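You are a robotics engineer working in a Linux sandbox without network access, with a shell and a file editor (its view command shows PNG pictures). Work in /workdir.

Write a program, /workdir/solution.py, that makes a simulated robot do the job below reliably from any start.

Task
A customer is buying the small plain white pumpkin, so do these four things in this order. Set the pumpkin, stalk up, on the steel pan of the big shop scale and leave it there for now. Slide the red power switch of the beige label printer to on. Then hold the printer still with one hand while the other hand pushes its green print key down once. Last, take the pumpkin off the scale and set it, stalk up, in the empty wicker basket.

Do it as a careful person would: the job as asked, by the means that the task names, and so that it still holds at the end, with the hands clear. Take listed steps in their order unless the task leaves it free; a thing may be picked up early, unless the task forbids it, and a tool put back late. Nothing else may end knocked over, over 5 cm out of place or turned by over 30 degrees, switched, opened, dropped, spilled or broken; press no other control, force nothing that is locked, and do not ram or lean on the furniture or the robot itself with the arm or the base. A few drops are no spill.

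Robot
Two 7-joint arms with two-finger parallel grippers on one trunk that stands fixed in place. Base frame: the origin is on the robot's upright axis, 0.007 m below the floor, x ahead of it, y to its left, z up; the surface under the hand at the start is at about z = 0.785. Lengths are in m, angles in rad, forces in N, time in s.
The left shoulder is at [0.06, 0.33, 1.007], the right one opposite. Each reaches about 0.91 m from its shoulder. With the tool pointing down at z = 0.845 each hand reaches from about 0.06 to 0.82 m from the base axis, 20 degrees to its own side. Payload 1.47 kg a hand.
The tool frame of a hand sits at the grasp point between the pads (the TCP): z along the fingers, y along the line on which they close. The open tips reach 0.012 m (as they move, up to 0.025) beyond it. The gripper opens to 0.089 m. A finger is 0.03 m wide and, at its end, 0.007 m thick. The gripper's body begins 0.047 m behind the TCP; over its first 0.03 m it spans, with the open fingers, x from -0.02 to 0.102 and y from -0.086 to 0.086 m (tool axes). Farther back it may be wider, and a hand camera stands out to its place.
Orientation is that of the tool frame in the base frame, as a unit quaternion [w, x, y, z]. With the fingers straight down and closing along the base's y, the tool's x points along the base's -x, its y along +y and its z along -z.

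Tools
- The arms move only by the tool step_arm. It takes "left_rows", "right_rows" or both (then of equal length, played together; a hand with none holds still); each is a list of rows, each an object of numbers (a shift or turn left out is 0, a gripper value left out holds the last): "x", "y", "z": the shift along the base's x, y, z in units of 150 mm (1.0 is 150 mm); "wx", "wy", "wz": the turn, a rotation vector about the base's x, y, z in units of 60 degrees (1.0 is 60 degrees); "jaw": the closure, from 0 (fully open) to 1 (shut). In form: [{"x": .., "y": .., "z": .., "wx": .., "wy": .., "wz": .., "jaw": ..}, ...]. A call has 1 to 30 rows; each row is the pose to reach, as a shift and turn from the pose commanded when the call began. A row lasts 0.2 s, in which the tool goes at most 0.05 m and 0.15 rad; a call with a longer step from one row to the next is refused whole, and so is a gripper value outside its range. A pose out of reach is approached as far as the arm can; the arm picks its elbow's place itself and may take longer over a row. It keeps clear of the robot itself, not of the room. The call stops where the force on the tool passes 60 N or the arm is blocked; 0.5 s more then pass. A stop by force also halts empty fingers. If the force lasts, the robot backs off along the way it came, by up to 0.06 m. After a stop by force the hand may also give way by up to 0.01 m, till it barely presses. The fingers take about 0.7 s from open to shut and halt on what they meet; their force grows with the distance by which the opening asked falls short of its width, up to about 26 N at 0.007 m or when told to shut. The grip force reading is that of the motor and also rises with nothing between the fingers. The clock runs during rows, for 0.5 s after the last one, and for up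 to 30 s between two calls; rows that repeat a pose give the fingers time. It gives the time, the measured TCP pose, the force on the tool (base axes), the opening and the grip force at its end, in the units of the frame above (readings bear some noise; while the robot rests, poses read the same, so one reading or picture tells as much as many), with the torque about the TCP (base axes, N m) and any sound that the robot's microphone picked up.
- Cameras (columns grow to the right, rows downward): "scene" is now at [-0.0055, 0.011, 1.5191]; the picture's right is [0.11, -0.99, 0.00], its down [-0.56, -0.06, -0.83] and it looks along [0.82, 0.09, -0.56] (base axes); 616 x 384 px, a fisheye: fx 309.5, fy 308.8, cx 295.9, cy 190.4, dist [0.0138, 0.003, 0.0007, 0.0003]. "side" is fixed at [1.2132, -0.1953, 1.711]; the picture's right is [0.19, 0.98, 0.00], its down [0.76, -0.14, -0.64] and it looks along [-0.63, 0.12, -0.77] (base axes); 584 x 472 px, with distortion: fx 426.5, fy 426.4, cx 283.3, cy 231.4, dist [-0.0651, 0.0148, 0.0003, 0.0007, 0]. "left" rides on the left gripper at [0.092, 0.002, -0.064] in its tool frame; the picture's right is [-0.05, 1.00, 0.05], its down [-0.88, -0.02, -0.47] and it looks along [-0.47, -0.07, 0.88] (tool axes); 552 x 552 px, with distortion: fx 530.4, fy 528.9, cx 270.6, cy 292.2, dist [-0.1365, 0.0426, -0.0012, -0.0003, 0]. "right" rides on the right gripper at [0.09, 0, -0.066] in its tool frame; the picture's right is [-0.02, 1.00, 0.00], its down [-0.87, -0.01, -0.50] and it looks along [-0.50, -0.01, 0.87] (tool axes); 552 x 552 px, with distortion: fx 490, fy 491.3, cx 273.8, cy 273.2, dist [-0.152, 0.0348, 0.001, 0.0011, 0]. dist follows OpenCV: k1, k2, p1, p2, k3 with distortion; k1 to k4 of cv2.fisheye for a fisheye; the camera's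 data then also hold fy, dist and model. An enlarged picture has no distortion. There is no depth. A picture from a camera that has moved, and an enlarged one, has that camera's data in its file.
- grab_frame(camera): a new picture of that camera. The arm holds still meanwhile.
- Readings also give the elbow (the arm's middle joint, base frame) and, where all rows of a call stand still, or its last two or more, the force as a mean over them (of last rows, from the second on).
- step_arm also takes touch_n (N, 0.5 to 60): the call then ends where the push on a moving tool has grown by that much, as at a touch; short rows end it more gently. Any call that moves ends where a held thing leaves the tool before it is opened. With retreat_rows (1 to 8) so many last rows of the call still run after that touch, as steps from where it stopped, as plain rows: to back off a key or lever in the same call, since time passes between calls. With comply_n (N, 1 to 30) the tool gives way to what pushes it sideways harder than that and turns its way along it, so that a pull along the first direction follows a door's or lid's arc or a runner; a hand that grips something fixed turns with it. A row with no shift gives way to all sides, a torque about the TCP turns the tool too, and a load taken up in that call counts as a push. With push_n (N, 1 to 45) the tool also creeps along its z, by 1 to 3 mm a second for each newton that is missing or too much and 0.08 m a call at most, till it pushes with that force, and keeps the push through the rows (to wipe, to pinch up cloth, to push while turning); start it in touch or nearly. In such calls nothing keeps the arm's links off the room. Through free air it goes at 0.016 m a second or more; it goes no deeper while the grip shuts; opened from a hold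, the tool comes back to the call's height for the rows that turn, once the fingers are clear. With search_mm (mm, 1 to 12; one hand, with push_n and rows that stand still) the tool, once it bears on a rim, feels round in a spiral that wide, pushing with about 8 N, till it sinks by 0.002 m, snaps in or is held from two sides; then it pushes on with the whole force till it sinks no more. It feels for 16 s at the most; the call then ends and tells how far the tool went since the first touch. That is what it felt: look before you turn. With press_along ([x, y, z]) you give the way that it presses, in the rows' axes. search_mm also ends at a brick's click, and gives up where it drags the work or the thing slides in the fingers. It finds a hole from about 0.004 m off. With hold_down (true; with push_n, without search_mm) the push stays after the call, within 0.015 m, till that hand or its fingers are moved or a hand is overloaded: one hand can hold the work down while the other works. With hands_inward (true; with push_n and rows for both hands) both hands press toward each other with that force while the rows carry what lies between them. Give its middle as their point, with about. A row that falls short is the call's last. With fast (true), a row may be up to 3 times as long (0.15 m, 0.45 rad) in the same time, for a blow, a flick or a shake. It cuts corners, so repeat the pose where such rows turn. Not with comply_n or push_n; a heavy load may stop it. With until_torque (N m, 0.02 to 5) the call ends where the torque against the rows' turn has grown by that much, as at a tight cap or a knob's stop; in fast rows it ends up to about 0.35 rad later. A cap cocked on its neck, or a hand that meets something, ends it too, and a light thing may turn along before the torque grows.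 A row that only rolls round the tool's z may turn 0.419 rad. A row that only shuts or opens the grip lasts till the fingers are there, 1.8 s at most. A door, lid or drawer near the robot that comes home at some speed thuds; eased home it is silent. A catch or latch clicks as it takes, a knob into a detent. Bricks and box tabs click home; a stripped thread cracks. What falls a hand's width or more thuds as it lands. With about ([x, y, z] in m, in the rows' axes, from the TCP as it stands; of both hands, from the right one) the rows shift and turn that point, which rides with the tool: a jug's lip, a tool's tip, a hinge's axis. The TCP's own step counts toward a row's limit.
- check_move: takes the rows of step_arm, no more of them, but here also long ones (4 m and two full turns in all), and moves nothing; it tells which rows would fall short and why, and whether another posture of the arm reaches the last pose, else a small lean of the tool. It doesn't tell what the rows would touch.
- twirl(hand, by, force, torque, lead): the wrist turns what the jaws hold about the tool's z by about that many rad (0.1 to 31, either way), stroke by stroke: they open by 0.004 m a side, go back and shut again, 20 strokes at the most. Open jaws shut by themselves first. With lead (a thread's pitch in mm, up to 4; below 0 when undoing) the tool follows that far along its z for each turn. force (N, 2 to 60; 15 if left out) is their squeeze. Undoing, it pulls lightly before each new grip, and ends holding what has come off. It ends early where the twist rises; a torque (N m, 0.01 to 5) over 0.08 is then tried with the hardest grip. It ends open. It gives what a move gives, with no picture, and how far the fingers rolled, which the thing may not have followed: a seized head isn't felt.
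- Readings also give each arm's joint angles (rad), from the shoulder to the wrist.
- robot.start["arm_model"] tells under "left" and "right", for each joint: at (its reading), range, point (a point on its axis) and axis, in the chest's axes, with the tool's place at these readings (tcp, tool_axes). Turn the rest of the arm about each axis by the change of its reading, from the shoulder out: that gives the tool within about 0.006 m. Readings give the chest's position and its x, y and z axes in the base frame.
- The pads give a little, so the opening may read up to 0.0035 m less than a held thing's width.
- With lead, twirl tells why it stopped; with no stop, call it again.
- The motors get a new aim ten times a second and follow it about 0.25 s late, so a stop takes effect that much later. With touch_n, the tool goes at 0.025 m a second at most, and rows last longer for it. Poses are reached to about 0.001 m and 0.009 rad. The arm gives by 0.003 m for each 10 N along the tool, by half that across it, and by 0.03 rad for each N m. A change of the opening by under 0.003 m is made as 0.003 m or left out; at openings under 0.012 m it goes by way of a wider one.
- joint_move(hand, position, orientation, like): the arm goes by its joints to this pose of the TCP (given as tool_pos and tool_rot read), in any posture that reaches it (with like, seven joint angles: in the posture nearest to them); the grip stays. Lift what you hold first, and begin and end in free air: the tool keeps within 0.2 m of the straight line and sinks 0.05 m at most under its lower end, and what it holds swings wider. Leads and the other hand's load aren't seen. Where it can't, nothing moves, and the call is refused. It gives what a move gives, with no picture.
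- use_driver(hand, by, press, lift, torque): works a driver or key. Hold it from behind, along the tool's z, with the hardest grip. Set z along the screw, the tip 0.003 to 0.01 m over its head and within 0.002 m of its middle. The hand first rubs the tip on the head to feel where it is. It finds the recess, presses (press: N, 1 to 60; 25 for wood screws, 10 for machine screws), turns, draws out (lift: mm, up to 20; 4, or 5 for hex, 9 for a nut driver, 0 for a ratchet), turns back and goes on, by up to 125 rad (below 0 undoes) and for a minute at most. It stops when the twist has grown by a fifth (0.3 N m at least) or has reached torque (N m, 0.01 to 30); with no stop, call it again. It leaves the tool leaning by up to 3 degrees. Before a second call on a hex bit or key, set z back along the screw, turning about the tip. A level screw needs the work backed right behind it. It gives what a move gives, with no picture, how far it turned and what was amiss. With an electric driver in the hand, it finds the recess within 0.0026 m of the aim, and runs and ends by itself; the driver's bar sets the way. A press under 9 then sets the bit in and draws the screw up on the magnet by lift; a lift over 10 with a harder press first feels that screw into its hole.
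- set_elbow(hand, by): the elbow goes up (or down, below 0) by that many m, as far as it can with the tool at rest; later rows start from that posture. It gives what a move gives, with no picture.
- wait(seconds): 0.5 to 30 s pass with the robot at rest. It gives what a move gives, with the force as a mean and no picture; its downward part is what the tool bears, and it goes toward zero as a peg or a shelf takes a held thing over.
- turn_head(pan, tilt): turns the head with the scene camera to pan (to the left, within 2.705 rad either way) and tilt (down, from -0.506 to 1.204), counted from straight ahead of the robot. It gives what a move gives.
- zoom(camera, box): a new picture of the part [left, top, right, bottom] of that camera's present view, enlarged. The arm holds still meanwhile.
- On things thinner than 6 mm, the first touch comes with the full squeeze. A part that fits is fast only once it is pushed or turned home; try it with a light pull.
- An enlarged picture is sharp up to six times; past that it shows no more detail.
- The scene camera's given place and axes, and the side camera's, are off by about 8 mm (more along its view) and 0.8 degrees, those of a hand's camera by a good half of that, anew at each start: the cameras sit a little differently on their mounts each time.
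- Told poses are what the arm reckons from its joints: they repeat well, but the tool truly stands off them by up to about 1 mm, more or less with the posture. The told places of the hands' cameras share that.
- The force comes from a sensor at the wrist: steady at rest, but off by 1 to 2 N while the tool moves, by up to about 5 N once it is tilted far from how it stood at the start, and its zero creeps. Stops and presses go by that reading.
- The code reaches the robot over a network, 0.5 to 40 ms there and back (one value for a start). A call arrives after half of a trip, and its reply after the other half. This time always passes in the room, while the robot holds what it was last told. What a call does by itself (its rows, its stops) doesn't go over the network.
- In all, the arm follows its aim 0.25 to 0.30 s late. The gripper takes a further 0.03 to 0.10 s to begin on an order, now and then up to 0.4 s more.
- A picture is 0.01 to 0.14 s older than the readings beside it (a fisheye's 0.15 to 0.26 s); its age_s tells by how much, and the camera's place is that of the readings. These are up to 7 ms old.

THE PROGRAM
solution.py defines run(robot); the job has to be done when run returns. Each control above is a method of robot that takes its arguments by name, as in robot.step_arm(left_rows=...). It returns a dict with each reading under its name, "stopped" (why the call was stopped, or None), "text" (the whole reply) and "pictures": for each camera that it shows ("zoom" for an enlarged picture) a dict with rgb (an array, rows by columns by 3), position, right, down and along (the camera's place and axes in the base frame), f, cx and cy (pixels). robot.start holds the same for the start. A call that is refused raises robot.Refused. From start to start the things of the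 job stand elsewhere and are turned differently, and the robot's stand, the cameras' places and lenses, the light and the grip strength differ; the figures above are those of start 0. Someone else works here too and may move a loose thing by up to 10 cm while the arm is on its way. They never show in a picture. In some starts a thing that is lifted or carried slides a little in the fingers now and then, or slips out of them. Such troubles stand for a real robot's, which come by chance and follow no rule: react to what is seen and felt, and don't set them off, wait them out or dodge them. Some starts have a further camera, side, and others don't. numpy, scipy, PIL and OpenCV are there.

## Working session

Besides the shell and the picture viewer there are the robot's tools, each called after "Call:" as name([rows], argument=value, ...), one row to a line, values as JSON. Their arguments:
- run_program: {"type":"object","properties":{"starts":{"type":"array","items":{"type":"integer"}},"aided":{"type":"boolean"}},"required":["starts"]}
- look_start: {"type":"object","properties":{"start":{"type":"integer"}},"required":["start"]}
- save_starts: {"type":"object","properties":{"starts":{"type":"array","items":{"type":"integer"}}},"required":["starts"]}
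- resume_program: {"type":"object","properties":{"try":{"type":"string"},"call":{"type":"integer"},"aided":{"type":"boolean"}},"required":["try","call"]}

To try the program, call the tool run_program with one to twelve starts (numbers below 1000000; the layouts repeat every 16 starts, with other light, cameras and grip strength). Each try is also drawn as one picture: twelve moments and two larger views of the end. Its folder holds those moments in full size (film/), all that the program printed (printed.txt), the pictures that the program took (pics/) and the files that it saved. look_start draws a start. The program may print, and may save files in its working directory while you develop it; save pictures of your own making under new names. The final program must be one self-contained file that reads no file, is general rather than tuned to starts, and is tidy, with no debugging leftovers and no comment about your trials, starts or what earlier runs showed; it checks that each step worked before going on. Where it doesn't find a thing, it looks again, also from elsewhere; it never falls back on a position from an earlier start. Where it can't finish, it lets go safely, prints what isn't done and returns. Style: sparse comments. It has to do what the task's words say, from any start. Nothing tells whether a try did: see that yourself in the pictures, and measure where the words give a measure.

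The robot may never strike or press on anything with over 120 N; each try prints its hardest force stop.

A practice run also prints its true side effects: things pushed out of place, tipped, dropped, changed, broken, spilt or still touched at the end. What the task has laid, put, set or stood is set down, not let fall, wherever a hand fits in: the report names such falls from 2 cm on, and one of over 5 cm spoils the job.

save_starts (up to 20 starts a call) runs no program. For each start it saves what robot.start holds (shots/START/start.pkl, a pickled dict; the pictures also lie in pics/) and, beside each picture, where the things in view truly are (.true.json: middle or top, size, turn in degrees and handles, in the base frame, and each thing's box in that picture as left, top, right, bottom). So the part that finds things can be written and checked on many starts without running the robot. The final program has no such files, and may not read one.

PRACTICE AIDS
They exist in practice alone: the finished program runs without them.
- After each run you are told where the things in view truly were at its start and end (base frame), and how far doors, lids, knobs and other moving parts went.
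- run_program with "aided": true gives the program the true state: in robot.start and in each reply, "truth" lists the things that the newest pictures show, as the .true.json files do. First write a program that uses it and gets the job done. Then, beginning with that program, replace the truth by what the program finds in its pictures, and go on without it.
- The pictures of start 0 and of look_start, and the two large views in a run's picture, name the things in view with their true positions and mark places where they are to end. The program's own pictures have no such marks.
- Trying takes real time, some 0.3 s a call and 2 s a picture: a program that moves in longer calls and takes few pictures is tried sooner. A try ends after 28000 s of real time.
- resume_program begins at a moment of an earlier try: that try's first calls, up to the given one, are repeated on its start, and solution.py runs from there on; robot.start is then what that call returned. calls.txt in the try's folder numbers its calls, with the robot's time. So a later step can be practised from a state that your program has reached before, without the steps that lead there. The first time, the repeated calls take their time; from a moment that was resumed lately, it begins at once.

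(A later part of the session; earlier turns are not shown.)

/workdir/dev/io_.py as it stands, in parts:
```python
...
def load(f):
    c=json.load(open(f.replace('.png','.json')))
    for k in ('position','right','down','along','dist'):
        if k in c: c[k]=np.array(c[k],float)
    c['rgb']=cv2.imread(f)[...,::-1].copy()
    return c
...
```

```bash
cd /workdir && cat src/3_things.py
```

```text
# ---------------------------------------------------------------- finding things

@dataclass(eq=False)
class Thing:
    """The point under a thing's middle, its turn, its size against its model, and how well the model fits."""
    foot: np.ndarray
    yaw: float = 0.0
    size: float = 1.0
    fit: float = 0.0

    def at(self, points):
        return self.foot + self.size * np.asarray(points) @ yawed(self.yaw).T

    def local(self, points):
        return (np.asarray(points) - self.foot) @ yawed(self.yaw) / self.size

    def fitted(self, score, step):
        def varied(x):
            return Thing(self.foot + [x[0], x[1], 0], self.yaw + 12 * x[2], self.size + 6 * x[3])

        options = dict(initial_simplex=np.vstack([np.zeros(4), np.eye(4) * step]), xatol=step / 30, fatol=1)
        best = minimize(lambda x: -score(varied(x)), np.zeros(4), method="Nelder-Mead", options=options)
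        return replace(varied(best.x), fit=-best.fun)


def best_of(things, least):
    return max((thing for thing in things if thing.fit > least), key=lambda thing: thing.fit, default=None)


def grid(xs, ys, zs):
    return np.array(list(itertools.product(*map(np.atleast_1d, (xs, ys, zs)))), float)


def ring(radius, z, count):
    angles = np.arange(count) * 2 * np.pi / count
    return np.column_stack([radius * np.cos(angles), radius * np.sin(angles), np.full(count, z)])


def frame(low, high, z, count):
    """Points along the sides of a level rectangle, and their outward normals."""
    xs, ys = np.linspace(low, high, count + 2)[1:-1].T
    points = np.vstack([grid(low[0], ys, z), grid(high[0], ys, z), grid(xs, low[1], z), grid(xs, high[1], z)])
    return points, np.repeat([[-1, 0, 0], [1, 0, 0], [0, -1, 0], [0, 1, 0]], count, axis=0)


def steps_across(view, thing, edges, gap):
    """How the tones just inside a thing's edges differ from those just outside."""
    points, normals = edges
    inside, outside = view.sample(view.tones, thing.at([points - gap * normals, points + gap * normals]))
    return (inside - outside) * (inside * outside != 0)


def spots(view, mix, radius, z, count):
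    """The places at height z where a patch of that radius stands out most in a mix of the tones."""
    sigma = .7 * radius * view.lens[0, 0] / (view.place[2] - z)
    image = view.tones @ np.float32(mix)
    peak = (cv2.GaussianBlur(image, (0, 0), sigma) - cv2.GaussianBlur(image, (0, 0), 2 * sigma)) * view.valid
    rows, columns = np.nonzero((peak == ndimage.maximum_filter(peak, int(4 * sigma) | 1)) & (peak > 0))
    order = np.argsort(-peak[rows, columns])[:count]
    return view.on_plane(np.column_stack([columns, rows])[order], z)


# Models at size 1. The scale's x points away from its front, the basket's along its short side.
PAN_HALF, PAN_TOP = np.array([.11, .148]), .1055
SCALE_MARKS = np.vstack([
    grid(np.linspace(-.1, .09, 12), (-.153, .153), .102), grid(-.12, np.linspace(-.14, .14, 15), .094),
    grid((-.162, -.156), (-.063, -.057), .066), grid(-.16, np.linspace(.065, .095, 4), .063)])
BASKET_HALF, BASKET_RIM, BASKET_FLOOR = np.array([.12, .164]), .118, .009
BASKET_MARKS = np.vstack([frame(-BASKET_HALF, BASKET_HALF, BASKET_RIM, 10)[0],
                          frame((-.08, -.12), (.08, .12), BASKET_FLOOR, 4)[0]])

# The printer's x points to its front; the switch slides along y, toward the key.
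PRINTER_TOP, SWITCH_STROKE = .075, .016
KEY, SWITCH = np.array([.044, .03, .0875]), np.array([.044, -.044, .0928])
PANEL_EDGES = frame((-.0095, -.06), (.07, .06), PRINTER_TOP, 12)
KEY_EDGES = frame(KEY[:2] - (.013, .016), KEY[:2] + (.013, .016), KEY[2] - .001, 5)

# The pumpkin is narrowest along its x. Its outline is given in mm, every 6 degrees.
STALK, WAIST = np.array([.0035, .0035, .0604]), np.array([0, 0, .04])
OUTLINE = ring(np.array([
    42.7, 43.5, 44.0, 44.4, 44.6, 43.9, 42.5, 44.5, 47.4, 49.0, 48.9, 47.3, 48.9, 50.8, 51.9,
    53.2, 53.6, 51.4, 49.8, 51.7, 52.2, 51.1, 49.7, 47.9, 45.6, 43.1, 43.4, 43.9, 44.0, 43.9,
    42.9, 42.5, 44.9, 46.7, 47.3, 47.2, 46.1, 44.5, 44.4, 45.6, 46.4, 47.0, 47.5, 47.3, 46.3,
    45.1, 47.9, 50.6, 51.9, 52.1, 51.8, 51.3, 49.5, 47.2, 48.4, 47.9, 46.4, 44.5, 41.7, 41.3]) / 1000, WAIST[2], 60)
PUMPKIN_EDGES = OUTLINE, ring(1, 0, 60)
BROWN = np.array([-.5, .7, 1])


def find_in_relief(relief, marks, yaws, sizes, least):
    """The placing of a model at which the relief best bears out its marks."""
    coarse = ndimage.maximum_filter(relief.agreement, 3)[:, ::2, ::2]
    rows, columns = coarse.shape[1:]
    coarse, guesses = np.pad(coarse, [(0, 0), (32, 32), (32, 32)]), []
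    for yaw, size in itertools.product(yaws, sizes):
        offsets = Thing(np.zeros(3), yaw, size).at(marks) / relief.CELL / [2, 2, 1]
        total = sum(coarse[k, i:i + rows, j:j + columns] for i, j, k in np.int32(offsets + [32.5, 32.5, .5]))
        cell = at_height(np.unravel_index(np.argmax(total), total.shape), 0)
        guesses.append(Thing(relief.corner + 2 * relief.CELL * cell, yaw, size, total.max()))
    guesses.sort(key=lambda thing: -thing.fit)
    return best_of((guess.fitted(lambda thing: relief.agreement_at(thing.at(marks)).mean(), .004)
                    for guess in guesses[:4]), least)


def find_scale(relief):
    return find_in_relief(relief, SCALE_MARKS, np.arange(-.6, .61, .06), np.arange(.88, 1.13, .03), .25)


def find_basket(relief, size):
    return find_in_relief(relief, BASKET_MARKS, np.arange(-1.56, 1.57, .06), size * np.array([.97, 1, 1.03]), .25)


def printer_score(view, gap, thing):
    panel = steps_across(view, thing, PANEL_EDGES, gap) @ [1, 0, -1]
    key = steps_across(view, thing, KEY_EDGES, gap) @ [-.5, -1, 0]
    return np.tanh(panel / .5).mean() + np.tanh(key / .5).mean()


def find_printer(views, counter, size, last=None):
    """The printer, known by a green key on a pale panel."""
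    guesses = [(np.inf, views[0], last)] if last else []
    for view in views:
        for key in spots(view, (0, -1, 0), .014 * size, counter + KEY[2] * size, 3):
            for yaw in np.arange(0, 2 * np.pi, .12):
                thing = Thing(key - size * yawed(yaw) @ KEY, yaw, size)
                guesses.append((printer_score(view, .005, thing), view, thing))
    found = []
    for _, view, thing in sorted(guesses, key=lambda guess: -guess[0])[:3]:
        for gap in (.003, .0012):
            thing = thing.fitted(partial(printer_score, view, gap), gap / 2)
        found.append(thing)
    return best_of(found, .6)


def switch_travel(view, printer):
    """How far the switch stands toward on, as a share of its stroke; None if it isn't seen."""
    along = np.arange(-.0125, .03, .0005)
    strip = printer.at(SWITCH + grid(np.linspace(-.005, .005, 5), along, -.002))
    tones = view.sample(view.tones, strip).reshape(5, -1, 3)
    red = tones[..., 1].mean(0) - np.percentile(tones[..., 1], 30)
    if red.max() < .15 or not tones[..., 0].all():
        return None
    return float(along[red > red.max() / 2].mean() / SWITCH_STROKE)


def find_stalks(view, support, size):
    """Places that look like a brown stalk amid plain white skin, and how much so."""
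    stalks = spots(view, BROWN, .005 * size, support + STALK[2] * size, 150)
    skin = np.vstack([ring(.013, 0, 12), ring(.023, 0, 18), ring(.033, -.005, 24)]) * size
    around = np.ma.masked_equal(view.sample(view.tones, stalks[:, None] + skin), 0)
    tone = np.ma.median(around, axis=1)
    brown = (view.sample(view.tones, stalks) - tone).dot([0, .7, 1])
    mottle = around.std(axis=1).dot([.15, 1, 1])
    lighter, _, yellower = (tone - np.median(view.tones[::4, ::4], axis=(0, 1))).T
    white = np.exp(np.minimum(lighter, 0) - 2 * np.maximum(yellower, -.3))
    return stalks, (white * brown / (mottle + .02)).filled(0) * (around[..., 0].count(axis=1) > 30)


def stalk_in_place(view, pumpkin):
    shifts = np.linspace(-.005, .005, 11)
    probes = pumpkin.at(STALK + grid(shifts, shifts, 0))[:, None] + np.vstack([ring(.002, 0, 6), ring(.01, 0, 12)])
    brown = view.sample(view.tones, probes) @ BROWN
    return (brown[:, :6].mean(1) - np.percentile(brown[:, 6:], 80, axis=1)).max() > .3


def find_pumpkins(views, support, size):
    """Upright pumpkins on a surface at height support, the likeliest first."""
    def score(view, gap, thing):
        steps = steps_across(view, thing, PUMPKIN_EDGES, gap) * [1, 1.5, 1.5]
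        return np.tanh(np.linalg.norm(steps, axis=1) / .25).mean()

    seen = [(view, *stalk) for view in views for stalk in zip(*find_stalks(view, support, size)) if stalk[1] > 1]
    if not seen:
        return []
    views, stalks, likeness = map(np.array, zip(*seen))
    distances = np.linalg.norm(stalks[:, None] - stalks, axis=2)
    votes, found = (distances < .006) @ likeness, []
    enough = votes.max() / 2
    while votes.max() > enough and len(found) < 3:
        same = distances[np.argmax(votes)] < .006
        votes[same] = 0
        view, stalk = min(zip(views[same], stalks[same]), key=lambda pair: apart(pair[0].place, pair[1]))
        turns = [Thing(stalk - size * yawed(yaw) @ STALK, yaw, size) for yaw in np.arange(0, 2 * np.pi, .09)]
        scores = np.array([score(view, .0022, thing) for thing in turns])
        peaks = scores * (scores == ndimage.maximum_filter1d(scores, 5, mode="wrap"))
        rough = best_of((turns[i].fitted(partial(score, view, .0018), .0012) for i in np.argsort(-peaks)[:6]), -1)
        fine = rough.fitted(partial(score, view, .0009), .0005)
        chance = np.mean([score(view, .0009, replace(fine, yaw=fine.yaw + by)) for by in np.linspace(.3, 6, 16)])
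        found.append(replace(fine, fit=fine.fit / (chance + .02)))
    return found
```

```bash
cd /workdir && cat src/2_survey.py; cat dev/trace.py dev/build.sh dev/ed.py dev/off.py dev/show.py; ls runs | tail -20; ls dev
```

```text
TALLEST = .3


@cache
def matches(a, b):
    """Pixels of the same spots in two views."""
    (pa, da), (pb, db) = a.features, b.features
    if min(len(pa), len(pb)) < 10:
        return np.zeros((0, 2)), np.zeros((0, 2))
    pairs = [m for m, n in cv2.BFMatcher().knnMatch(da, db, k=2) if m.distance < .72 * n.distance]
    pa, pb = pa[[m.queryIdx for m in pairs]], pb[[m.trainIdx for m in pairs]]
    if len(pairs) < 12:
        return pa[:0], pb[:0]
    _, agree = cv2.findHomography(pa, pb, cv2.RANSAC, 1.5)
    keep = np.flatnonzero(agree) if agree is not None and agree.sum() >= 10 else []
    keep = keep[::len(keep) // 50 + 1]
    return pa[keep], pb[keep]


def calibrate(arms):
    """Correct the cameras' mounts till all views agree on the counter's grain; returns the counter's height."""
    views = [view for arm in arms for view in arm.views]
    levels = np.arange(.55, 1.0, .004)
    pairs, heights = [], []
    for a, b in itertools.combinations(views, 2):
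        pa, pb = matches(a, b)
        if len(pa) and np.linalg.norm(a.place - b.place) > .05:
            z = levels[:, None, None]
            misfit = np.median(np.linalg.norm(a.on_plane(pa, z) - b.on_plane(pb, z), axis=2), axis=1)
            pairs.append((a, b, pa, pb, misfit))
            heights += [np.argmin(misfit)] * len(pa)
    if len(pairs) < 6:
        raise Trouble("the counter can't be made out")
    level = int(np.median(heights))
    pairs = [pair for pair in pairs if pair[4][level] < .03]
    spread = np.tile(np.repeat([.003, .006], 3), len(arms))

    def residuals(x):
        for arm, mount in zip(arms, x[1:].reshape(-1, 6)):
            arm.mount[:] = mount
        return np.concatenate([(a.on_plane(pa, x[0]) - b.on_plane(pb, x[0]))[:, :2].ravel()
                               * 700 / np.hypot(a.place[2] - x[0], b.place[2] - x[0])
                               for a, b, pa, pb, _ in pairs] + [np.tile(x[1:] / spread / 6, 36)])

    x = np.r_[levels[level], np.concatenate([arm.mount for arm in arms])]
    for tolerance in (4, .7):
        x = least_squares(residuals, x, loss="cauchy", f_scale=tolerance, x_scale=.001, ftol=1e-4).x
    residuals(x)
    return float(x[0])


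class Relief:
    """Heights over a part of the counter, from the level at which the views agree."""
    CELL = .004

    def __init__(self, views, counter, low, high):
        self.views, self.corner = views, at_height(low, counter)
        self.shape = tuple(np.int32(np.subtract(high, low) / self.CELL))
        self.fine = tuple(2 * n for n in self.shape)
        self.levels = np.arange(0, TALLEST, self.CELL)
        self.agreement = np.zeros((len(self.levels), *self.shape), np.float32)
        for i, level in enumerate(self.levels):
            corner = self.corner + [-self.CELL / 4, -self.CELL / 4, level]
            total, squares, count = np.zeros((3, *self.fine), np.float32)
            for view in views:
                flat = view.flatten(view.detail, corner, self.CELL / 2, self.fine)
                total += flat
                squares += flat * flat
                count += flat != 0
            count = np.maximum(count, 1)
            likeness = self.pooled((total * total - squares) / np.maximum(count * (count - 1), 1))
            self.agreement[i] = likeness / (self.pooled(squares / count) + .1) * self.pooled(1 - 1 / count)

    def pooled(self, image):
        return cv2.GaussianBlur(cv2.resize(image, self.shape[::-1], interpolation=cv2.INTER_AREA), (0, 0), 1.2)

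    def agreement_at(self, points):
        cells = (points - self.corner) / self.CELL
        return ndimage.map_coordinates(self.agreement, np.roll(cells, 1, axis=1).T, order=1)

    def surface(self, height):
        return self.corner + np.dstack([*np.indices(self.shape) * self.CELL, height])

    def skyline(self):
        """The top of all that stands on the counter. Plain things reach up to the lowest clear line of sight."""
        height = np.float32(self.levels[np.argmax(self.agreement - .8 * self.levels[:, None, None], 0)])
        sure = (self.agreement.max(0) > .36) & (abs(height - cv2.medianBlur(height, 5)) < .01)
        sure = ndimage.binary_opening(sure, np.ones((3, 3)))
        surface, bound = self.surface(height), np.where(sure, height, TALLEST)
        details = [view.sample(view.detail, cv2.resize(surface, self.fine[::-1])) for view in self.views]
        total = sum(details)
        for view, own in zip(self.views, details):
            rest = total - own
            likeness = self.pooled(own * rest) / np.sqrt(self.pooled(own * own) * self.pooled(rest * rest) + .01)
            seen = surface[ndimage.binary_erosion(sure & (likeness > .5))] - self.corner
            rays = view.place - self.corner - seen
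            for level in self.levels[::2]:
                passed = (seen + rays * (level - seen[:, 2:]) / rays[:, 2:])[seen[:, 2] < level, :2]
                cells = tuple(np.clip(np.int32(passed / self.CELL + .5), 0, np.subtract(self.shape, 1)).T)
                bound[cells] = np.minimum(bound[cells], level)
        bare = np.argwhere(ndimage.grey_opening(sure & (height < .01), 17))
        counter = cv2.fillConvexPoly(np.zeros(self.shape), cv2.convexHull(np.int32(bare[:, ::-1])), 1)
        bound = np.where(np.maximum.accumulate(counter), ndimage.median_filter(bound, 3), -TALLEST)
        return self.surface(np.where(sure, bound, ndimage.grey_opening(bound, 5)))


# Camera place, spot looked at and the hand's azimuth for the left arm; the right one mirrors them.
STATIONS = [((.50, .53, 1.48), (.58, .57), .9), ((.34, .55, 1.51), (.32, .58), .8), ((.37, .42, 1.51), (.31, .43), .1),
            ((.56, .34, 1.47), (.68, .33), .2), ((.40, .27, 1.51), (.34, .27), -.3),
            ((.52, .14, 1.47), (.70, .08), -.5), ((.37, .08, 1.49), (.34, .05), -1.2)]


def survey(arms):
    """Look over the whole counter with both hands' cameras."""
    rounds = [[arm.viewing(np.multiply(eye, (1, arm.side, 1)), (x, y * arm.side, .78), azimuth * arm.side)
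               for eye, (x, y), azimuth in STATIONS] for arm in arms]
    for arm, poses in zip(arms, rounds):
        arm.jaw(0)
        arm.go((at_height(arm.pose[0], max(arm.pose[0][2], 1.18)), arm.pose[1]))
        arm.swing(poses[0])
    for arm, poses in zip(arms, rounds):
        for pose in poses:
            arm.go(pose)
            arm.look()
        arm.swing(poses[1])
    counter = calibrate(arms)
    for arm, poses in zip(arms, rounds):
        for way in (-1, 1):
            arm.swing((np.array([.42, arm.side * (.28 + .13 * way), counter + TALLEST + .06]),
                       pointing(1.8 * way * arm.side, 0)))
            arm.look()
        arm.swing(arm.rest(counter))
    return Relief([view for arm in arms for view in arm.views[1:]], calibrate(arms), (.1, -.84), (1.06, .84))




import sys as _s
_T = open('trace.txt', 'w')
def _p(*a):
    print(*a, file=_T, flush=True)
def _wrap(cls, name, after):
    f = getattr(cls, name)
    def g(self, *a, **k):
        r = f(self, *a, **k); after(self, r, *a, **k); return r
    setattr(cls, name, g)
def _where():
    f, n = _s._getframe(3), []
    while f:
        if f.f_code.co_name not in ('g', 'move', 'shift', 'go', 'run', '<module>') and 'self' in f.f_locals: n.append(f.f_code.co_name)
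        f = f.f_back
    return '<'.join(n[:2])
def _play(self, r, rows, **k):
    t = self.readings['text']; heard = t[t.find('heard'):].split('\n')[0][:40] if 'heard' in t else ''
    _p('%6.1f' % self.readings['clock'], self.name[0], _where(), len(rows), k or '', 'p', self.pose[0], 'F', np.round(self.read('force'), 1), 'w', self.read('width'), heard, '' if not r else 'TOUCH' if 'as was asked' in r else 'STOP ' + r[:90])
_wrap(Arm, 'play', _play)
def _plan(self, r, *a):
    arm, g, goal = r
    _p('PLAN', arm.name, 'lean', g.lean, 'tilt %d' % np.degrees(np.arccos(-g.rot[2, 2])), 'grasp', g.on(self.things['pumpkin'])[0], 'goal', goal.foot, 'tcp', g.on(goal)[0])
_wrap(Job, 'plan', _plan)
_wrap(Job, 'pumpkin_in', lambda self, r, *a: _p('SEE pumpkin', r and '%s yaw %.0f size %.3f fit %.2f' % (r.foot, np.degrees(wrap(r.yaw - 2.88)), r.size, r.fit)))
_wrap(Job, 'printer_in', lambda self, r, v: _p('SEE printer', r and '%s yaw %.1f size %.3f fit %.2f switch %s' % (r.foot, np.degrees(wrap(r.yaw + 1.571)), r.size, r.fit, switch_travel(v, r))))
def _stands(self, r, arm):
    p = self.things['printer']; n = p.fitted(partial(printer_score, arm.views[-1], .003), .001)
    _p('STANDS', arm.name, r, 'fit %.2f' % n.fit, n.at(KEY) - p.at(KEY))
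_wrap(Job, 'printer_stands', _stands)
def _rec(self, r, relief):
    _p('SURVEY', r, 'counter %.4f' % relief.corner[2], *['%s %s %.0f %.3f %.2f;' % (n, t.foot[:2], np.degrees(wrap(t.yaw)), t.size, t.fit) for n, t in self.things.items()])
    if r:
        h = (self.room.free == 0).sum(2) * self.room.voxel
        a = np.hstack([cv2.resize(relief.skyline()[::-1, ::-1, 2] - relief.corner[2], h.shape[::-1], interpolation=0), h[::-1, ::-1]])
        cv2.imwrite('sky.png', cv2.resize(cv2.applyColorMap(np.uint8(np.clip(a / .3, 0, 1) * 255), cv2.COLORMAP_TURBO), None, fx=2, fy=2, interpolation=0))
        _LOG['mounts'] = [a.mount.copy() for a in self.arms]; _LOG['counter'] = relief.corner[2]
_wrap(Job, 'recognise', _rec)
#!/bin/bash
# build.sh            -> final solution.py
# build.sh f1 f2 ...  -> src + logging wrapper + extra dev files
cd /workdir
if [ $# -eq 0 ]; then cat src/*.py > solution.py; else cat src/*.py "$@" dev/logwrap.py > solution.py; fi
python3 -m py_compile solution.py && wc -l solution.py
def edit(name,*pairs):
    import glob
    p=glob.glob(f'/workdir/src/{name}*')[0]; s=open(p).read()
    for a,b in zip(pairs[::2],pairs[1::2]):
        if isinstance(a,tuple):
            i=s.index(a[0]); j=s.index(a[1],i+1) if a[1] else len(s); s=s[:i]+b+s[j:]
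        else:
            assert a in s,('missing',a); s=s.replace(a,b)
    open(p,'w').write(s)
import sys,glob,pickle,time,os,re
sys.path.insert(0,'/workdir/dev')
from io_ import load
from tab import truth
exec(''.join(open(f).read() for f in sorted(glob.glob('/workdir/src/*.py'))))
np.set_printoptions(suppress=True,precision=4,linewidth=200)
def alltruth(s):
    T={}
    for k in (s%16+16,s%16,s): T.update(truth(k))
    return T
def offline(d):
    "arms with all views of a run (fingers taken as open unless a log says otherwise)"
    s=int(d.rstrip('/').split('start')[-1])
    if os.path.exists(d+'/log.pkl'):
        L=pickle.load(open(d+'/log.pkl','rb')); rd=L['start']
    else:
        L=None; rd=pickle.load(open(f'/workdir/shots/{s}/start.pkl','rb'))
    arms=[Arm(None,n,dict(rd)) for n in ('right','left')]
    for a in arms:
        if L:
            for n,pic,r in L['looks']:
                if n==a.name: a.readings.update(r); a.keep(pic).tag=r.get('tag')
            continue
        C=a.pose[1].T@a.views[0].told_axes
        for f in sorted(glob.glob(f'{d}/pics/*_{a.name}.png'))[1:]:
            c=load(f); A=np.column_stack([c[k] for k in ('right','down','along')]); R=A@C.T
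            a.readings[a.name+'_tool_pos']=c['position']-R@a.lens_place
            a.readings[a.name+'_tool_rot']=np.roll(Rotation.from_matrix(R).as_quat(),1)
            a.keep(c)
    return arms,alltruth(s)
def colour(h,top=.28):
    im=cv2.applyColorMap(np.uint8(np.clip(np.nan_to_num(h)/top*255,0,255)),cv2.COLORMAP_TURBO); im[np.isnan(h)]=128; return im

SURVEYS=sorted(glob.glob('/workdir/runs/00[89]_start*'),key=lambda d:int(d.split('start')[-1])%16)
def cached(d):
    "arms (calibrated), truth, counter z, relief"
    arms,T=offline(d); f=d+'/cache.pkl'
    if not os.path.exists(f):
        keep=[a.views for a in arms]
        for a in arms: a.views=a.views[:7]
        z=calibrate(arms); R=Relief([v for a in arms for v in a.views[1:]],z,(.1,-.84),(1.04,.84)); matches.cache_clear()
        D=dict(R.__dict__); D['agreement']=np.float16(D['agreement']); D.pop('views',None)
        pickle.dump((z,[a.mount for a in arms],D),open(f,'wb'))
        for a,k in zip(arms,keep): a.views=k
    z,M,D=pickle.load(open(f,'rb'))
    for a,m in zip(arms,M): a.mount[:]=m
    R=Relief.__new__(Relief); R.__dict__.update(D); R.agreement=np.float32(R.agreement); R.views=[v for a in arms for v in a.views[1:7]]
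    return arms,T,z,R
"show.py cols size pattern rundirs... : montage of logged looks whose tag matches"
import sys,pickle,re,cv2,numpy as np
cols,size,pat=int(sys.argv[1]),int(sys.argv[2]),sys.argv[3]; ims=[]
for d in sys.argv[4:]:
    for i,(n,p,r) in enumerate(pickle.load(open(d+'/log.pkl','rb'))['looks']):
        lab='%s #%d %s %s'%(d.rstrip('/').split('start')[-1],i,n[0],r['tag'])
        if re.search(pat,lab):
            im=cv2.resize(np.uint8(p['rgb'])[...,::-1],(size,size),interpolation=cv2.INTER_AREA); cv2.putText(im,lab,(3,14),0,.45,(0,0,255)); ims.append(im)
ims+=[ims[0]*0]*(-len(ims)%cols)
cv2.imwrite('/workdir/dev/m.png',np.vstack([np.hstack(ims[i:i+cols]) for i in range(0,len(ims),cols)]))
009_start16
009_start17
009_start20
009_start21
009_start23
009_start24
009_start25
009_start26
009_start27
009_start28
009_start29
009_start31
010_start13
010_start27
010_start6
011_start27
011_start6
012_start13
012_start6
012_start9
base.py
build.sh
ed.py
hull9.npy
hull_local.npy
io_.py
logwrap.py
m.png
m_scene0.png
m_scene1.png
m_side0.png
m_side1.png
mont.py
off.py
ringfix.pkl
show.py
survey_run.py
t1.py
t10.py
t11.py
t12.py
t13.py
t14.py
t15.py
t2.py
t3.py
t4.py
t5.py
t6.py
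t7.py
t8.py
t9.py
tab.py
trace.py
```

```bash
cd /workdir; ls runs/012_start6; grep -n -i "heard" runs/012_start*/trace.txt | cut -c1-260
```

```text
calls.txt
film
film.png
log.pkl
pics
printed.txt
sky.png
solution.py
trace.txt
runs/012_start13/trace.txt:55: 181.2 l hold_printer<switch_on 17 {'touch_n': 3} p [ 0.3263 -0.0546  0.8151] F [-0.2  0.3  2.1] w 0.0 heard: click TOUCH
runs/012_start13/trace.txt:99: 267.4 l press<print_label 20 {'touch_n': 7, 'retreat_rows': 2} p [ 0.3554 -0.0548  0.8405] F [ 0.2  0.1 -0.1] w 0.0 heard: click 
runs/012_start6/trace.txt:101: 270.6 r press<print_label 20 {'touch_n': 7, 'retreat_rows': 2} p [0.3722 0.0558 0.9116] F [ 0.  -0.1  0.3] w 0.0 heard: click 
runs/012_start9/trace.txt:55: 175.7 l hold_printer<switch_on 17 {'touch_n': 3} p [0.3331 0.1395 0.9187] F [-0.6 -0.3  2.2] w 0.0 heard: click TOUCH
runs/012_start9/trace.txt:56: 177.4 l bear_down<hold_printer 6 {'push_n': 9.0, 'press_along': [0, 0, -1], 'hold_down': True} p [0.3329 0.1398 0.9154] F [-4.1  1.5  8.8] w 0.0 heard: click 
runs/012_start9/trace.txt:90: 237.6 l hold_printer<switch_on 17 {'touch_n': 3} p [0.333  0.1398 0.9188] F [-0.5 -0.2  2. ] w 0.0 heard: click TOUCH
runs/012_start9/trace.txt:91: 239.3 l bear_down<hold_printer 6 {'push_n': 9.0, 'press_along': [0, 0, -1], 'hold_down': True} p [0.3329 0.1399 0.9154] F [-3.8  1.5  9.1] w 0.0 heard: click 
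runs/012_start9/trace.txt:140: 337.7 l press<print_label 20 {'touch_n': 7, 'retreat_rows': 2} p [0.3385 0.1135 0.9386] F [-0.3  0.1 -0.7] w 0.0 heard: click 
```

```bash
cd /workdir && sed -n 44,106p runs/012_start6/trace.txt | cut -c1-200; cat runs/012_start6/printed.txt | tail -20; cat dev/logwrap.py
```

```text
 155.6 r travel<look_down 16  p [ 0.7863 -0.0825  1.0562] F [0.3 0.1 0.3] w 0.0888  
SEE pumpkin [ 0.8323 -0.0684  0.8901] yaw -151 size 1.026 fit 3.31
 160.9 r travel<look_down 17  p [0.3954 0.0359 0.949 ] F [0.3 0.4 0.1] w 0.0888  
SEE printer [0.426  0.068  0.7826] yaw -111.4 size 1.024 fit 1.69 switch -0.015624999999999363
 164.2 r jaw<hold_printer 2  p [0.3955 0.0362 0.949 ] F [0.3 0.  0.1] w 0.0  
 165.8 l jaw<hold_printer 2  p [0.3204 0.6799 1.2023] F [-0.3  0.1 -0.1] w 0.0  
 166.7 r travel<hold_printer 1  p [0.395  0.036  0.9587] F [0.1 0.2 0. ] w 0.0  
 170.8 r travel<hold_printer 18  p [0.3915 0.0267 0.9859] F [0.  0.1 0.2] w 0.0  
STANDS right True fit 1.10 [-0.0003 -0.0014  0.0015]
 176.3 r hold_printer<switch_on 19 {'touch_n': 3} p [0.4022 0.0347 0.8967] F [-0.3  0.   0.1] w 0.0  
 179.4 r hold_printer<switch_on 17 {'touch_n': 3} p [0.4025 0.0349 0.8846] F [0.  0.  0.6] w 0.0  TOUCH
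 181.2 r bear_down<hold_printer 6 {'push_n': 9.0, 'press_along': [0, 0, -1], 'hold_down': True} p [0.4026 0.0351 0.8845] F [-1.6 -2.6  8.6] w 0.0  
 183.0 r bear_down<hold_printer 6 {'push_n': 18, 'press_along': [0, 0, -1], 'hold_down': True} p [0.4027 0.0352 0.8845] F [-3.8 -5.  17.1] w 0.0  
 184.7 r bear_down<hold_printer 6 {'push_n': 18, 'press_along': [0, 0, -1], 'hold_down': True} p [0.4025 0.0351 0.8845] F [-3.2 -1.1 19. ] w 0.0  
 190.4 l travel<hold_printer 21  p [0.4214 0.1808 0.9742] F [-0.1  0.  -0.2] w 0.0  
STANDS left True fit 1.24 [0.0008 0.0026 0.001 ]
 195.9 l switch_on 19 {'touch_n': 3} p [0.4107 0.1505 0.8897] F [-0.3  0.   0.4] w 0.0  
 197.3 l steady_force<slide 4  p [0.4107 0.1508 0.8899] F [-0.3  0.   0.4] w 0.0  
 199.2 l slide<switch_on 3  p [0.4078 0.1459 0.8908] F [0.3 0.6 2.3] w 0.0  
 200.0 l slide<switch_on 1  p [0.4077 0.1457 0.8907] F [0.3 4.5 4.8] w 0.0  
 200.8 l slide<switch_on 1  p [0.4067 0.1436 0.8907] F [0.4 4.4 4.7] w 0.0  
 201.6 l slide<switch_on 1  p [0.4063 0.1422 0.8906] F [-0.5  4.8  5. ] w 0.0  
 202.3 l slide<switch_on 1  p [0.4056 0.1406 0.891 ] F [-1.   4.9  5.4] w 0.0  
 203.1 l slide<switch_on 1  p [0.4047 0.1381 0.8908] F [0.2 4.3 4.3] w 0.0  
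 203.9 l slide<switch_on 1  p [0.4042 0.1364 0.8909] F [-1.5  4.8  5.3] w 0.0  
 204.6 l slide<switch_on 1  p [0.4034 0.1345 0.891 ] F [0.3 4.2 4.9] w 0.0  
 205.4 l slide<switch_on 1  p [0.4026 0.1329 0.8908] F [-1.6  5.   5.4] w 0.0  
 206.2 l slide<switch_on 1  p [0.402  0.131  0.8909] F [0.2 4.6 4.9] w 0.0  
 207.0 l slide<switch_on 1  p [0.4019 0.1305 0.8909] F [-0.9  7.8  5.6] w 0.0  
 208.1 l slide<switch_on 3  p [0.4034 0.134  0.8896] F [-0.2 -0.5  1.9] w 0.0  
 210.1 l lift_off<switch_on 7  p [0.4031 0.1344 0.9291] F [-0.1  0.1  0.2] w 0.0  
 211.3 l lift_off<switch_on 3  p [0.4147 0.1626 1.0139] F [-0.3 -0.3 -0.2] w 0.0  
 213.2 r lift_off<switch_on 7  p [0.4006 0.0323 0.9135] F [0.1 0.1 0. ] w 0.0  
 214.4 r lift_off<switch_on 3  p [0.3907 0.0241 1.0022] F [0.1 0.1 0.2] w 0.0  
 219.5 r travel<park 22  p [ 0.3328 -0.5497  1.1661] F [0.1 0.5 0.4] w 0.0  
 221.1 r travel<park 5  p [ 0.3205 -0.6804  1.2024] F [0.1 0.  0.3] w 0.0  
 223.7 l travel<look_down 10  p [0.4006 0.0995 0.9624] F [ 0.1 -0.8  0.1] w 0.0  
 224.5 l travel<look_down 1  p [0.4006 0.0994 0.9531] F [-0.1 -0.3 -0.1] w 0.0  
 226.3 l jaw<look_down 2  p [0.4006 0.0994 0.9532] F [-0.1 -0.2  0. ] w 0.0888  
SEE printer [0.4265 0.0691 0.7826] yaw -111.6 size 1.025 fit 1.30 switch 0.9843750000000013
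 228.7 l travel<look_down 3  p [0.4009 0.1005 0.9524] F [-0.2 -0.2 -0.1] w 0.0888  
SEE printer [0.4266 0.069  0.7826] yaw -111.6 size 1.026 fit 1.25 switch 0.9843750000000013
 232.2 l jaw<hold_printer 2  p [0.4012 0.1005 0.9525] F [ 0.2 -0.1 -0.1] w 0.0  
 233.1 r jaw<hold_printer 2  p [ 0.3203 -0.6801  1.2019] F [0.2 0.3 0.3] w 0.0  
 234.1 l travel<hold_printer 1  p [0.4011 0.1012 0.9622] F [ 0.1 -0.4 -0.4] w 0.0  
 236.5 l travel<hold_printer 9  p [0.4271 0.1434 0.9814] F [-0.3 -0.1  0. ] w 0.0  
STANDS left True fit 0.93 [-0.0004 -0.0012  0.0011]
 242.6 l hold_printer<print_label 18 {'touch_n': 3} p [0.4302 0.113  0.8977] F [-0.1 -0.3  0.2] w 0.0  
 246.0 l hold_printer<print_label 17 {'touch_n': 3} p [0.4307 0.1134 0.8841] F [0.  0.1 0.5] w 0.0  TOUCH
 247.7 l bear_down<hold_printer 6 {'push_n': 7.0, 'press_along': [0, 0, -1], 'hold_down': True} p [0.4309 0.1134 0.8841] F [-2.3  0.8  6.8] w 0.0  
 249.5 l bear_down<hold_printer 6 {'push_n': 14, 'press_along': [0, 0, -1], 'hold_down': True} p [0.4309 0.1134 0.8841] F [-4.4  2.1 14.9] w 0.0  
 251.3 l bear_down<hold_printer 6 {'push_n': 14, 'press_along': [0, 0, -1], 'hold_down': True} p [0.4309 0.1135 0.8841] F [-1.8  0.1 13.1] w 0.0  
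 256.5 r travel<hold_printer 22  p [ 0.3528 -0.1039  1.0294] F [-0.2 -0.1 -0.3] w 0.0  
 258.8 r travel<hold_printer 5  p [0.3631 0.0252 0.9906] F [ 0.2 -0.1  0. ] w 0.0  
 259.6 r travel<hold_printer 1  p [0.3603 0.0271 0.9895] F [ 0.3 -0.1 -0.2] w 0.0  
STANDS right True fit 1.50 [-0.0005 -0.0007  0.0008]
 264.9 r print_label 18 {'touch_n': 3} p [0.3727 0.0552 0.9068] F [ 0.2 -0.1  0.1] w 0.0  
 270.6 r press<print_label 20 {'touch_n': 7, 'retreat_rows': 2} p [0.3722 0.0558 0.9116] F [ 0.  -0.1  0.3] w 0.0 heard: click 
 272.6 r lift_off<print_label 7  p [0.3725 0.0552 0.9528] F [ 0.4  0.  -0.1] w 0.0  
 273.8 r lift_off<print_label 3  p [0.3606 0.0265 1.037 ] F [ 0.1 -0.1 -0.4] w 0.0  
 275.7 l lift_off<print_label 7  p [0.4282 0.1146 0.9168] F [ 0.  -0.1 -0.2] w 0.0  
 276.9 l lift_off<print_label 3  p [0.4243 0.1452 1.0013] F [-0.3 -0.2 -0.2] w 0.0  
 282.8 l travel<park 22  p [0.3198 0.6789 1.2029] F [ 0.2 -0.1 -0.3] w 0.0  
Stopped: the pumpkin is not to be found. Not done: setting the pumpkin in the basket, taking the hands clear.


import pickle as _pickle, time as _time, traceback as _tb, sys as _sys
np.set_printoptions(suppress=True, precision=4, linewidth=200)
_LOG = {'looks': []}
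_keep = Arm.keep
def _logged_keep(self, picture):
    if self.views:
        f = _sys._getframe(2)
        r = {k: v for k, v in self.readings.items() if k not in ('pictures', 'arm_model', 'text')}
        r['tag'] = f.f_back.f_code.co_name + '/' + f.f_code.co_name
        _LOG['looks'].append((self.name, picture, r))
    return _keep(self, picture)
Arm.keep = _logged_keep
_run = run
def run(robot):
    _LOG['start'] = dict(robot.start)
    try:
        _run(robot)
    except Exception:
        print(_tb.format_exc()[-1500:])
    finally:
        _pickle.dump(_LOG, open('log.pkl', 'wb'))
```

```bash
cd /workdir && python3 dev/show.py 4 380 "printer|search.*switch|switch_on|print_label" runs/012_start6 runs/012_start13; python3 - <<'E'
import pickle
for d in ('6','13'):
    L=pickle.load(open(f'/workdir/runs/012_start{d}/log.pkl','rb'))
    print([(i,n[0],r['tag']) for i,(n,p,r) in enumerate(L['looks'])][18:])
E
ls shots/6/pics; cat shots/6/pics/*scene*.true.json | python3 -c "
import json,sys
d=json.load(sys.stdin)
for t in (d if isinstance(d,list) else d.get('things',d)):
    print(t)
" | grep -i -E "printer|key|switch|label" | cut -c1-700
```

```text
[(18, 'r', 'search/look_down'), (19, 'r', 'bring_pumpkin/pick'), (20, 'r', 'search/look_down'), (21, 'r', 'search/look_down'), (22, 'r', 'g/printer_stands'), (23, 'l', 'g/printer_stands'), (24, 'l', 'search/look_down'), (25, 'l', 'search/look_down'), (26, 'l', 'g/printer_stands'), (27, 'r', 'g/printer_stands'), (28, 'r', 'search/look_down'), (29, 'l', 'bring_pumpkin/pick'), (30, 'l', 'search/look_down'), (31, 'r', 'search/look_down'), (32, 'r', 'search/look_down'), (33, 'r', 'search/look_down'), (34, 'r', 'search/look_down')]
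[(18, 'r', 'search/look_down'), (19, 'r', 'bring_pumpkin/pick'), (20, 'r', 'search/look_down'), (21, 'r', 'search/look_down'), (22, 'l', 'g/printer_stands'), (23, 'r', 'g/printer_stands'), (24, 'r', 'search/look_down'), (25, 'r', 'search/look_down'), (26, 'r', 'g/printer_stands'), (27, 'l', 'g/printer_stands'), (28, 'r', 'search/look_down'), (29, 'r', 'bring_pumpkin/pick'), (30, 'l', 'search/look_down')]
000_left.json
000_left.png
000_left.true.json
000_right.json
000_right.png
000_right.true.json
000_scene.json
000_scene.png
000_scene.true.json
000_side.json
000_side.png
000_side.true.json
{'name': 'power switch of the label printer', 'centre': [0.401, 0.128, 0.869], 'handles': [[0.401, 0.128, 0.872]], 'moves': 'slides', 'axis': [-0.37, -0.93, 0.0], 'now': 0.0, 'shut_open': [0.0, 0.016], 'box': [285, 249, 293, 259]}
{'name': 'label printer', 'centre': [0.426, 0.068, 0.821], 'size': [0.123, 0.204, 0.077], 'yaw': -112.0, 'tilt': 0, 'foot_top_z': [0.783, 0.86], 'box': [278, 230, 355, 296]}
{'name': 'print key', 'centre': [0.373, 0.057, 0.868], 'handles': [[0.373, 0.057, 0.872]], 'moves': 'slides', 'axis': [0.0, 0.0, -1.0], 'now': -0.0, 'shut_open': [0.0, 0.004], 'box': [309, 260, 327, 275]}
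{'name': 'lid of the label printer', 'centre': [0.476, 0.049, 0.865], 'handles': [[0.444, 0.061, 0.879]], 'moves': 'turns', 'axis': [0.37, 0.93, 0.0], 'pivot': [0.521, 0.031, 0.867], 'now': -0.0, 'shut_open': [0.0, 105.0], 'box': [296, 212, 355, 255]}
```

View /workdir/runs/012_start6/film.png

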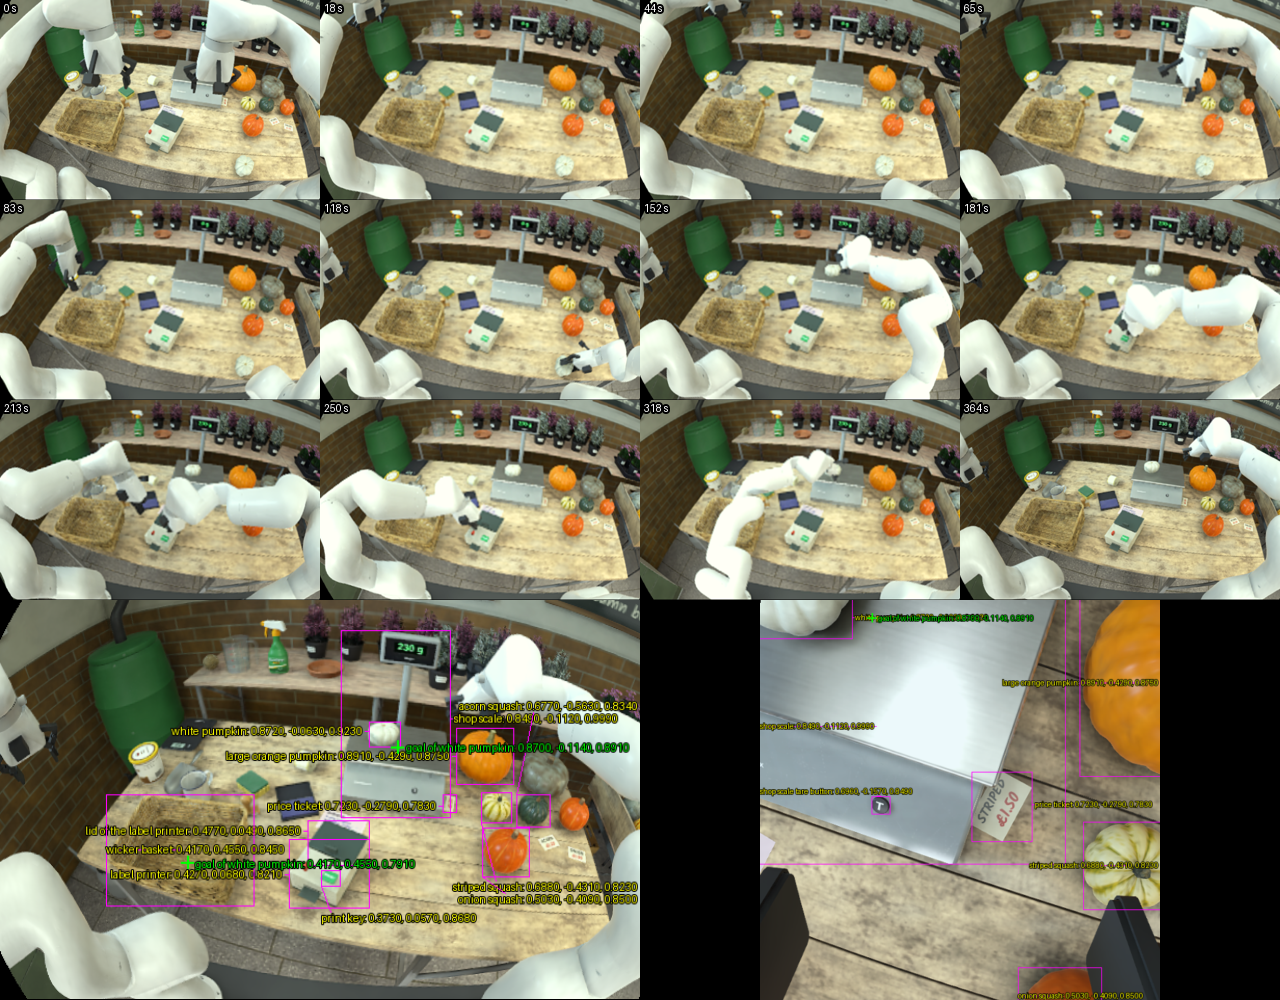

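```bash
cd /workdir && python3 dev/show.py 4 380 "#2[1-7]|#30" runs/012_start6 runs/012_start13; grep -n "" runs/012_start6/calls.txt | sed -n '150,185p' | cut -c1-160
```

```text
150:150 256.5 s step_arm
151:151 258.8 s step_arm
152:152 259.6 s step_arm
153:153 260.6 s wait
154:154 260.7 s grab_frame
155:155 264.9 s step_arm
156:156 270.6 s step_arm
157:157 272.6 s step_arm
158:158 273.8 s step_arm
159:159 275.7 s step_arm
160:160 276.9 s step_arm
161:161 282.8 s step_arm
162:162 287.0 s step_arm
163:163 288.6 s step_arm
164:164 289.6 s wait
165:165 289.6 s grab_frame
166:166 296.3 s step_arm
167:167 298.8 s step_arm
168:168 304.7 s step_arm
169:169 307.3 s step_arm
170:170 309.0 s step_arm
171:171 310.6 s step_arm
172:172 312.5 s step_arm
173:173 313.6 s wait
174:174 313.6 s grab_frame
175:175 318.4 s step_arm
176:176 319.8 s step_arm
177:177 321.6 s step_arm
178:178 323.1 s step_arm
179:179 324.7 s step_arm
180:180 327.3 s step_arm
181:181 328.9 s step_arm
182:182 329.9 s wait
183:183 329.9 s grab_frame
184:184 332.7 s step_arm
185:185 337.8 s step_arm
```

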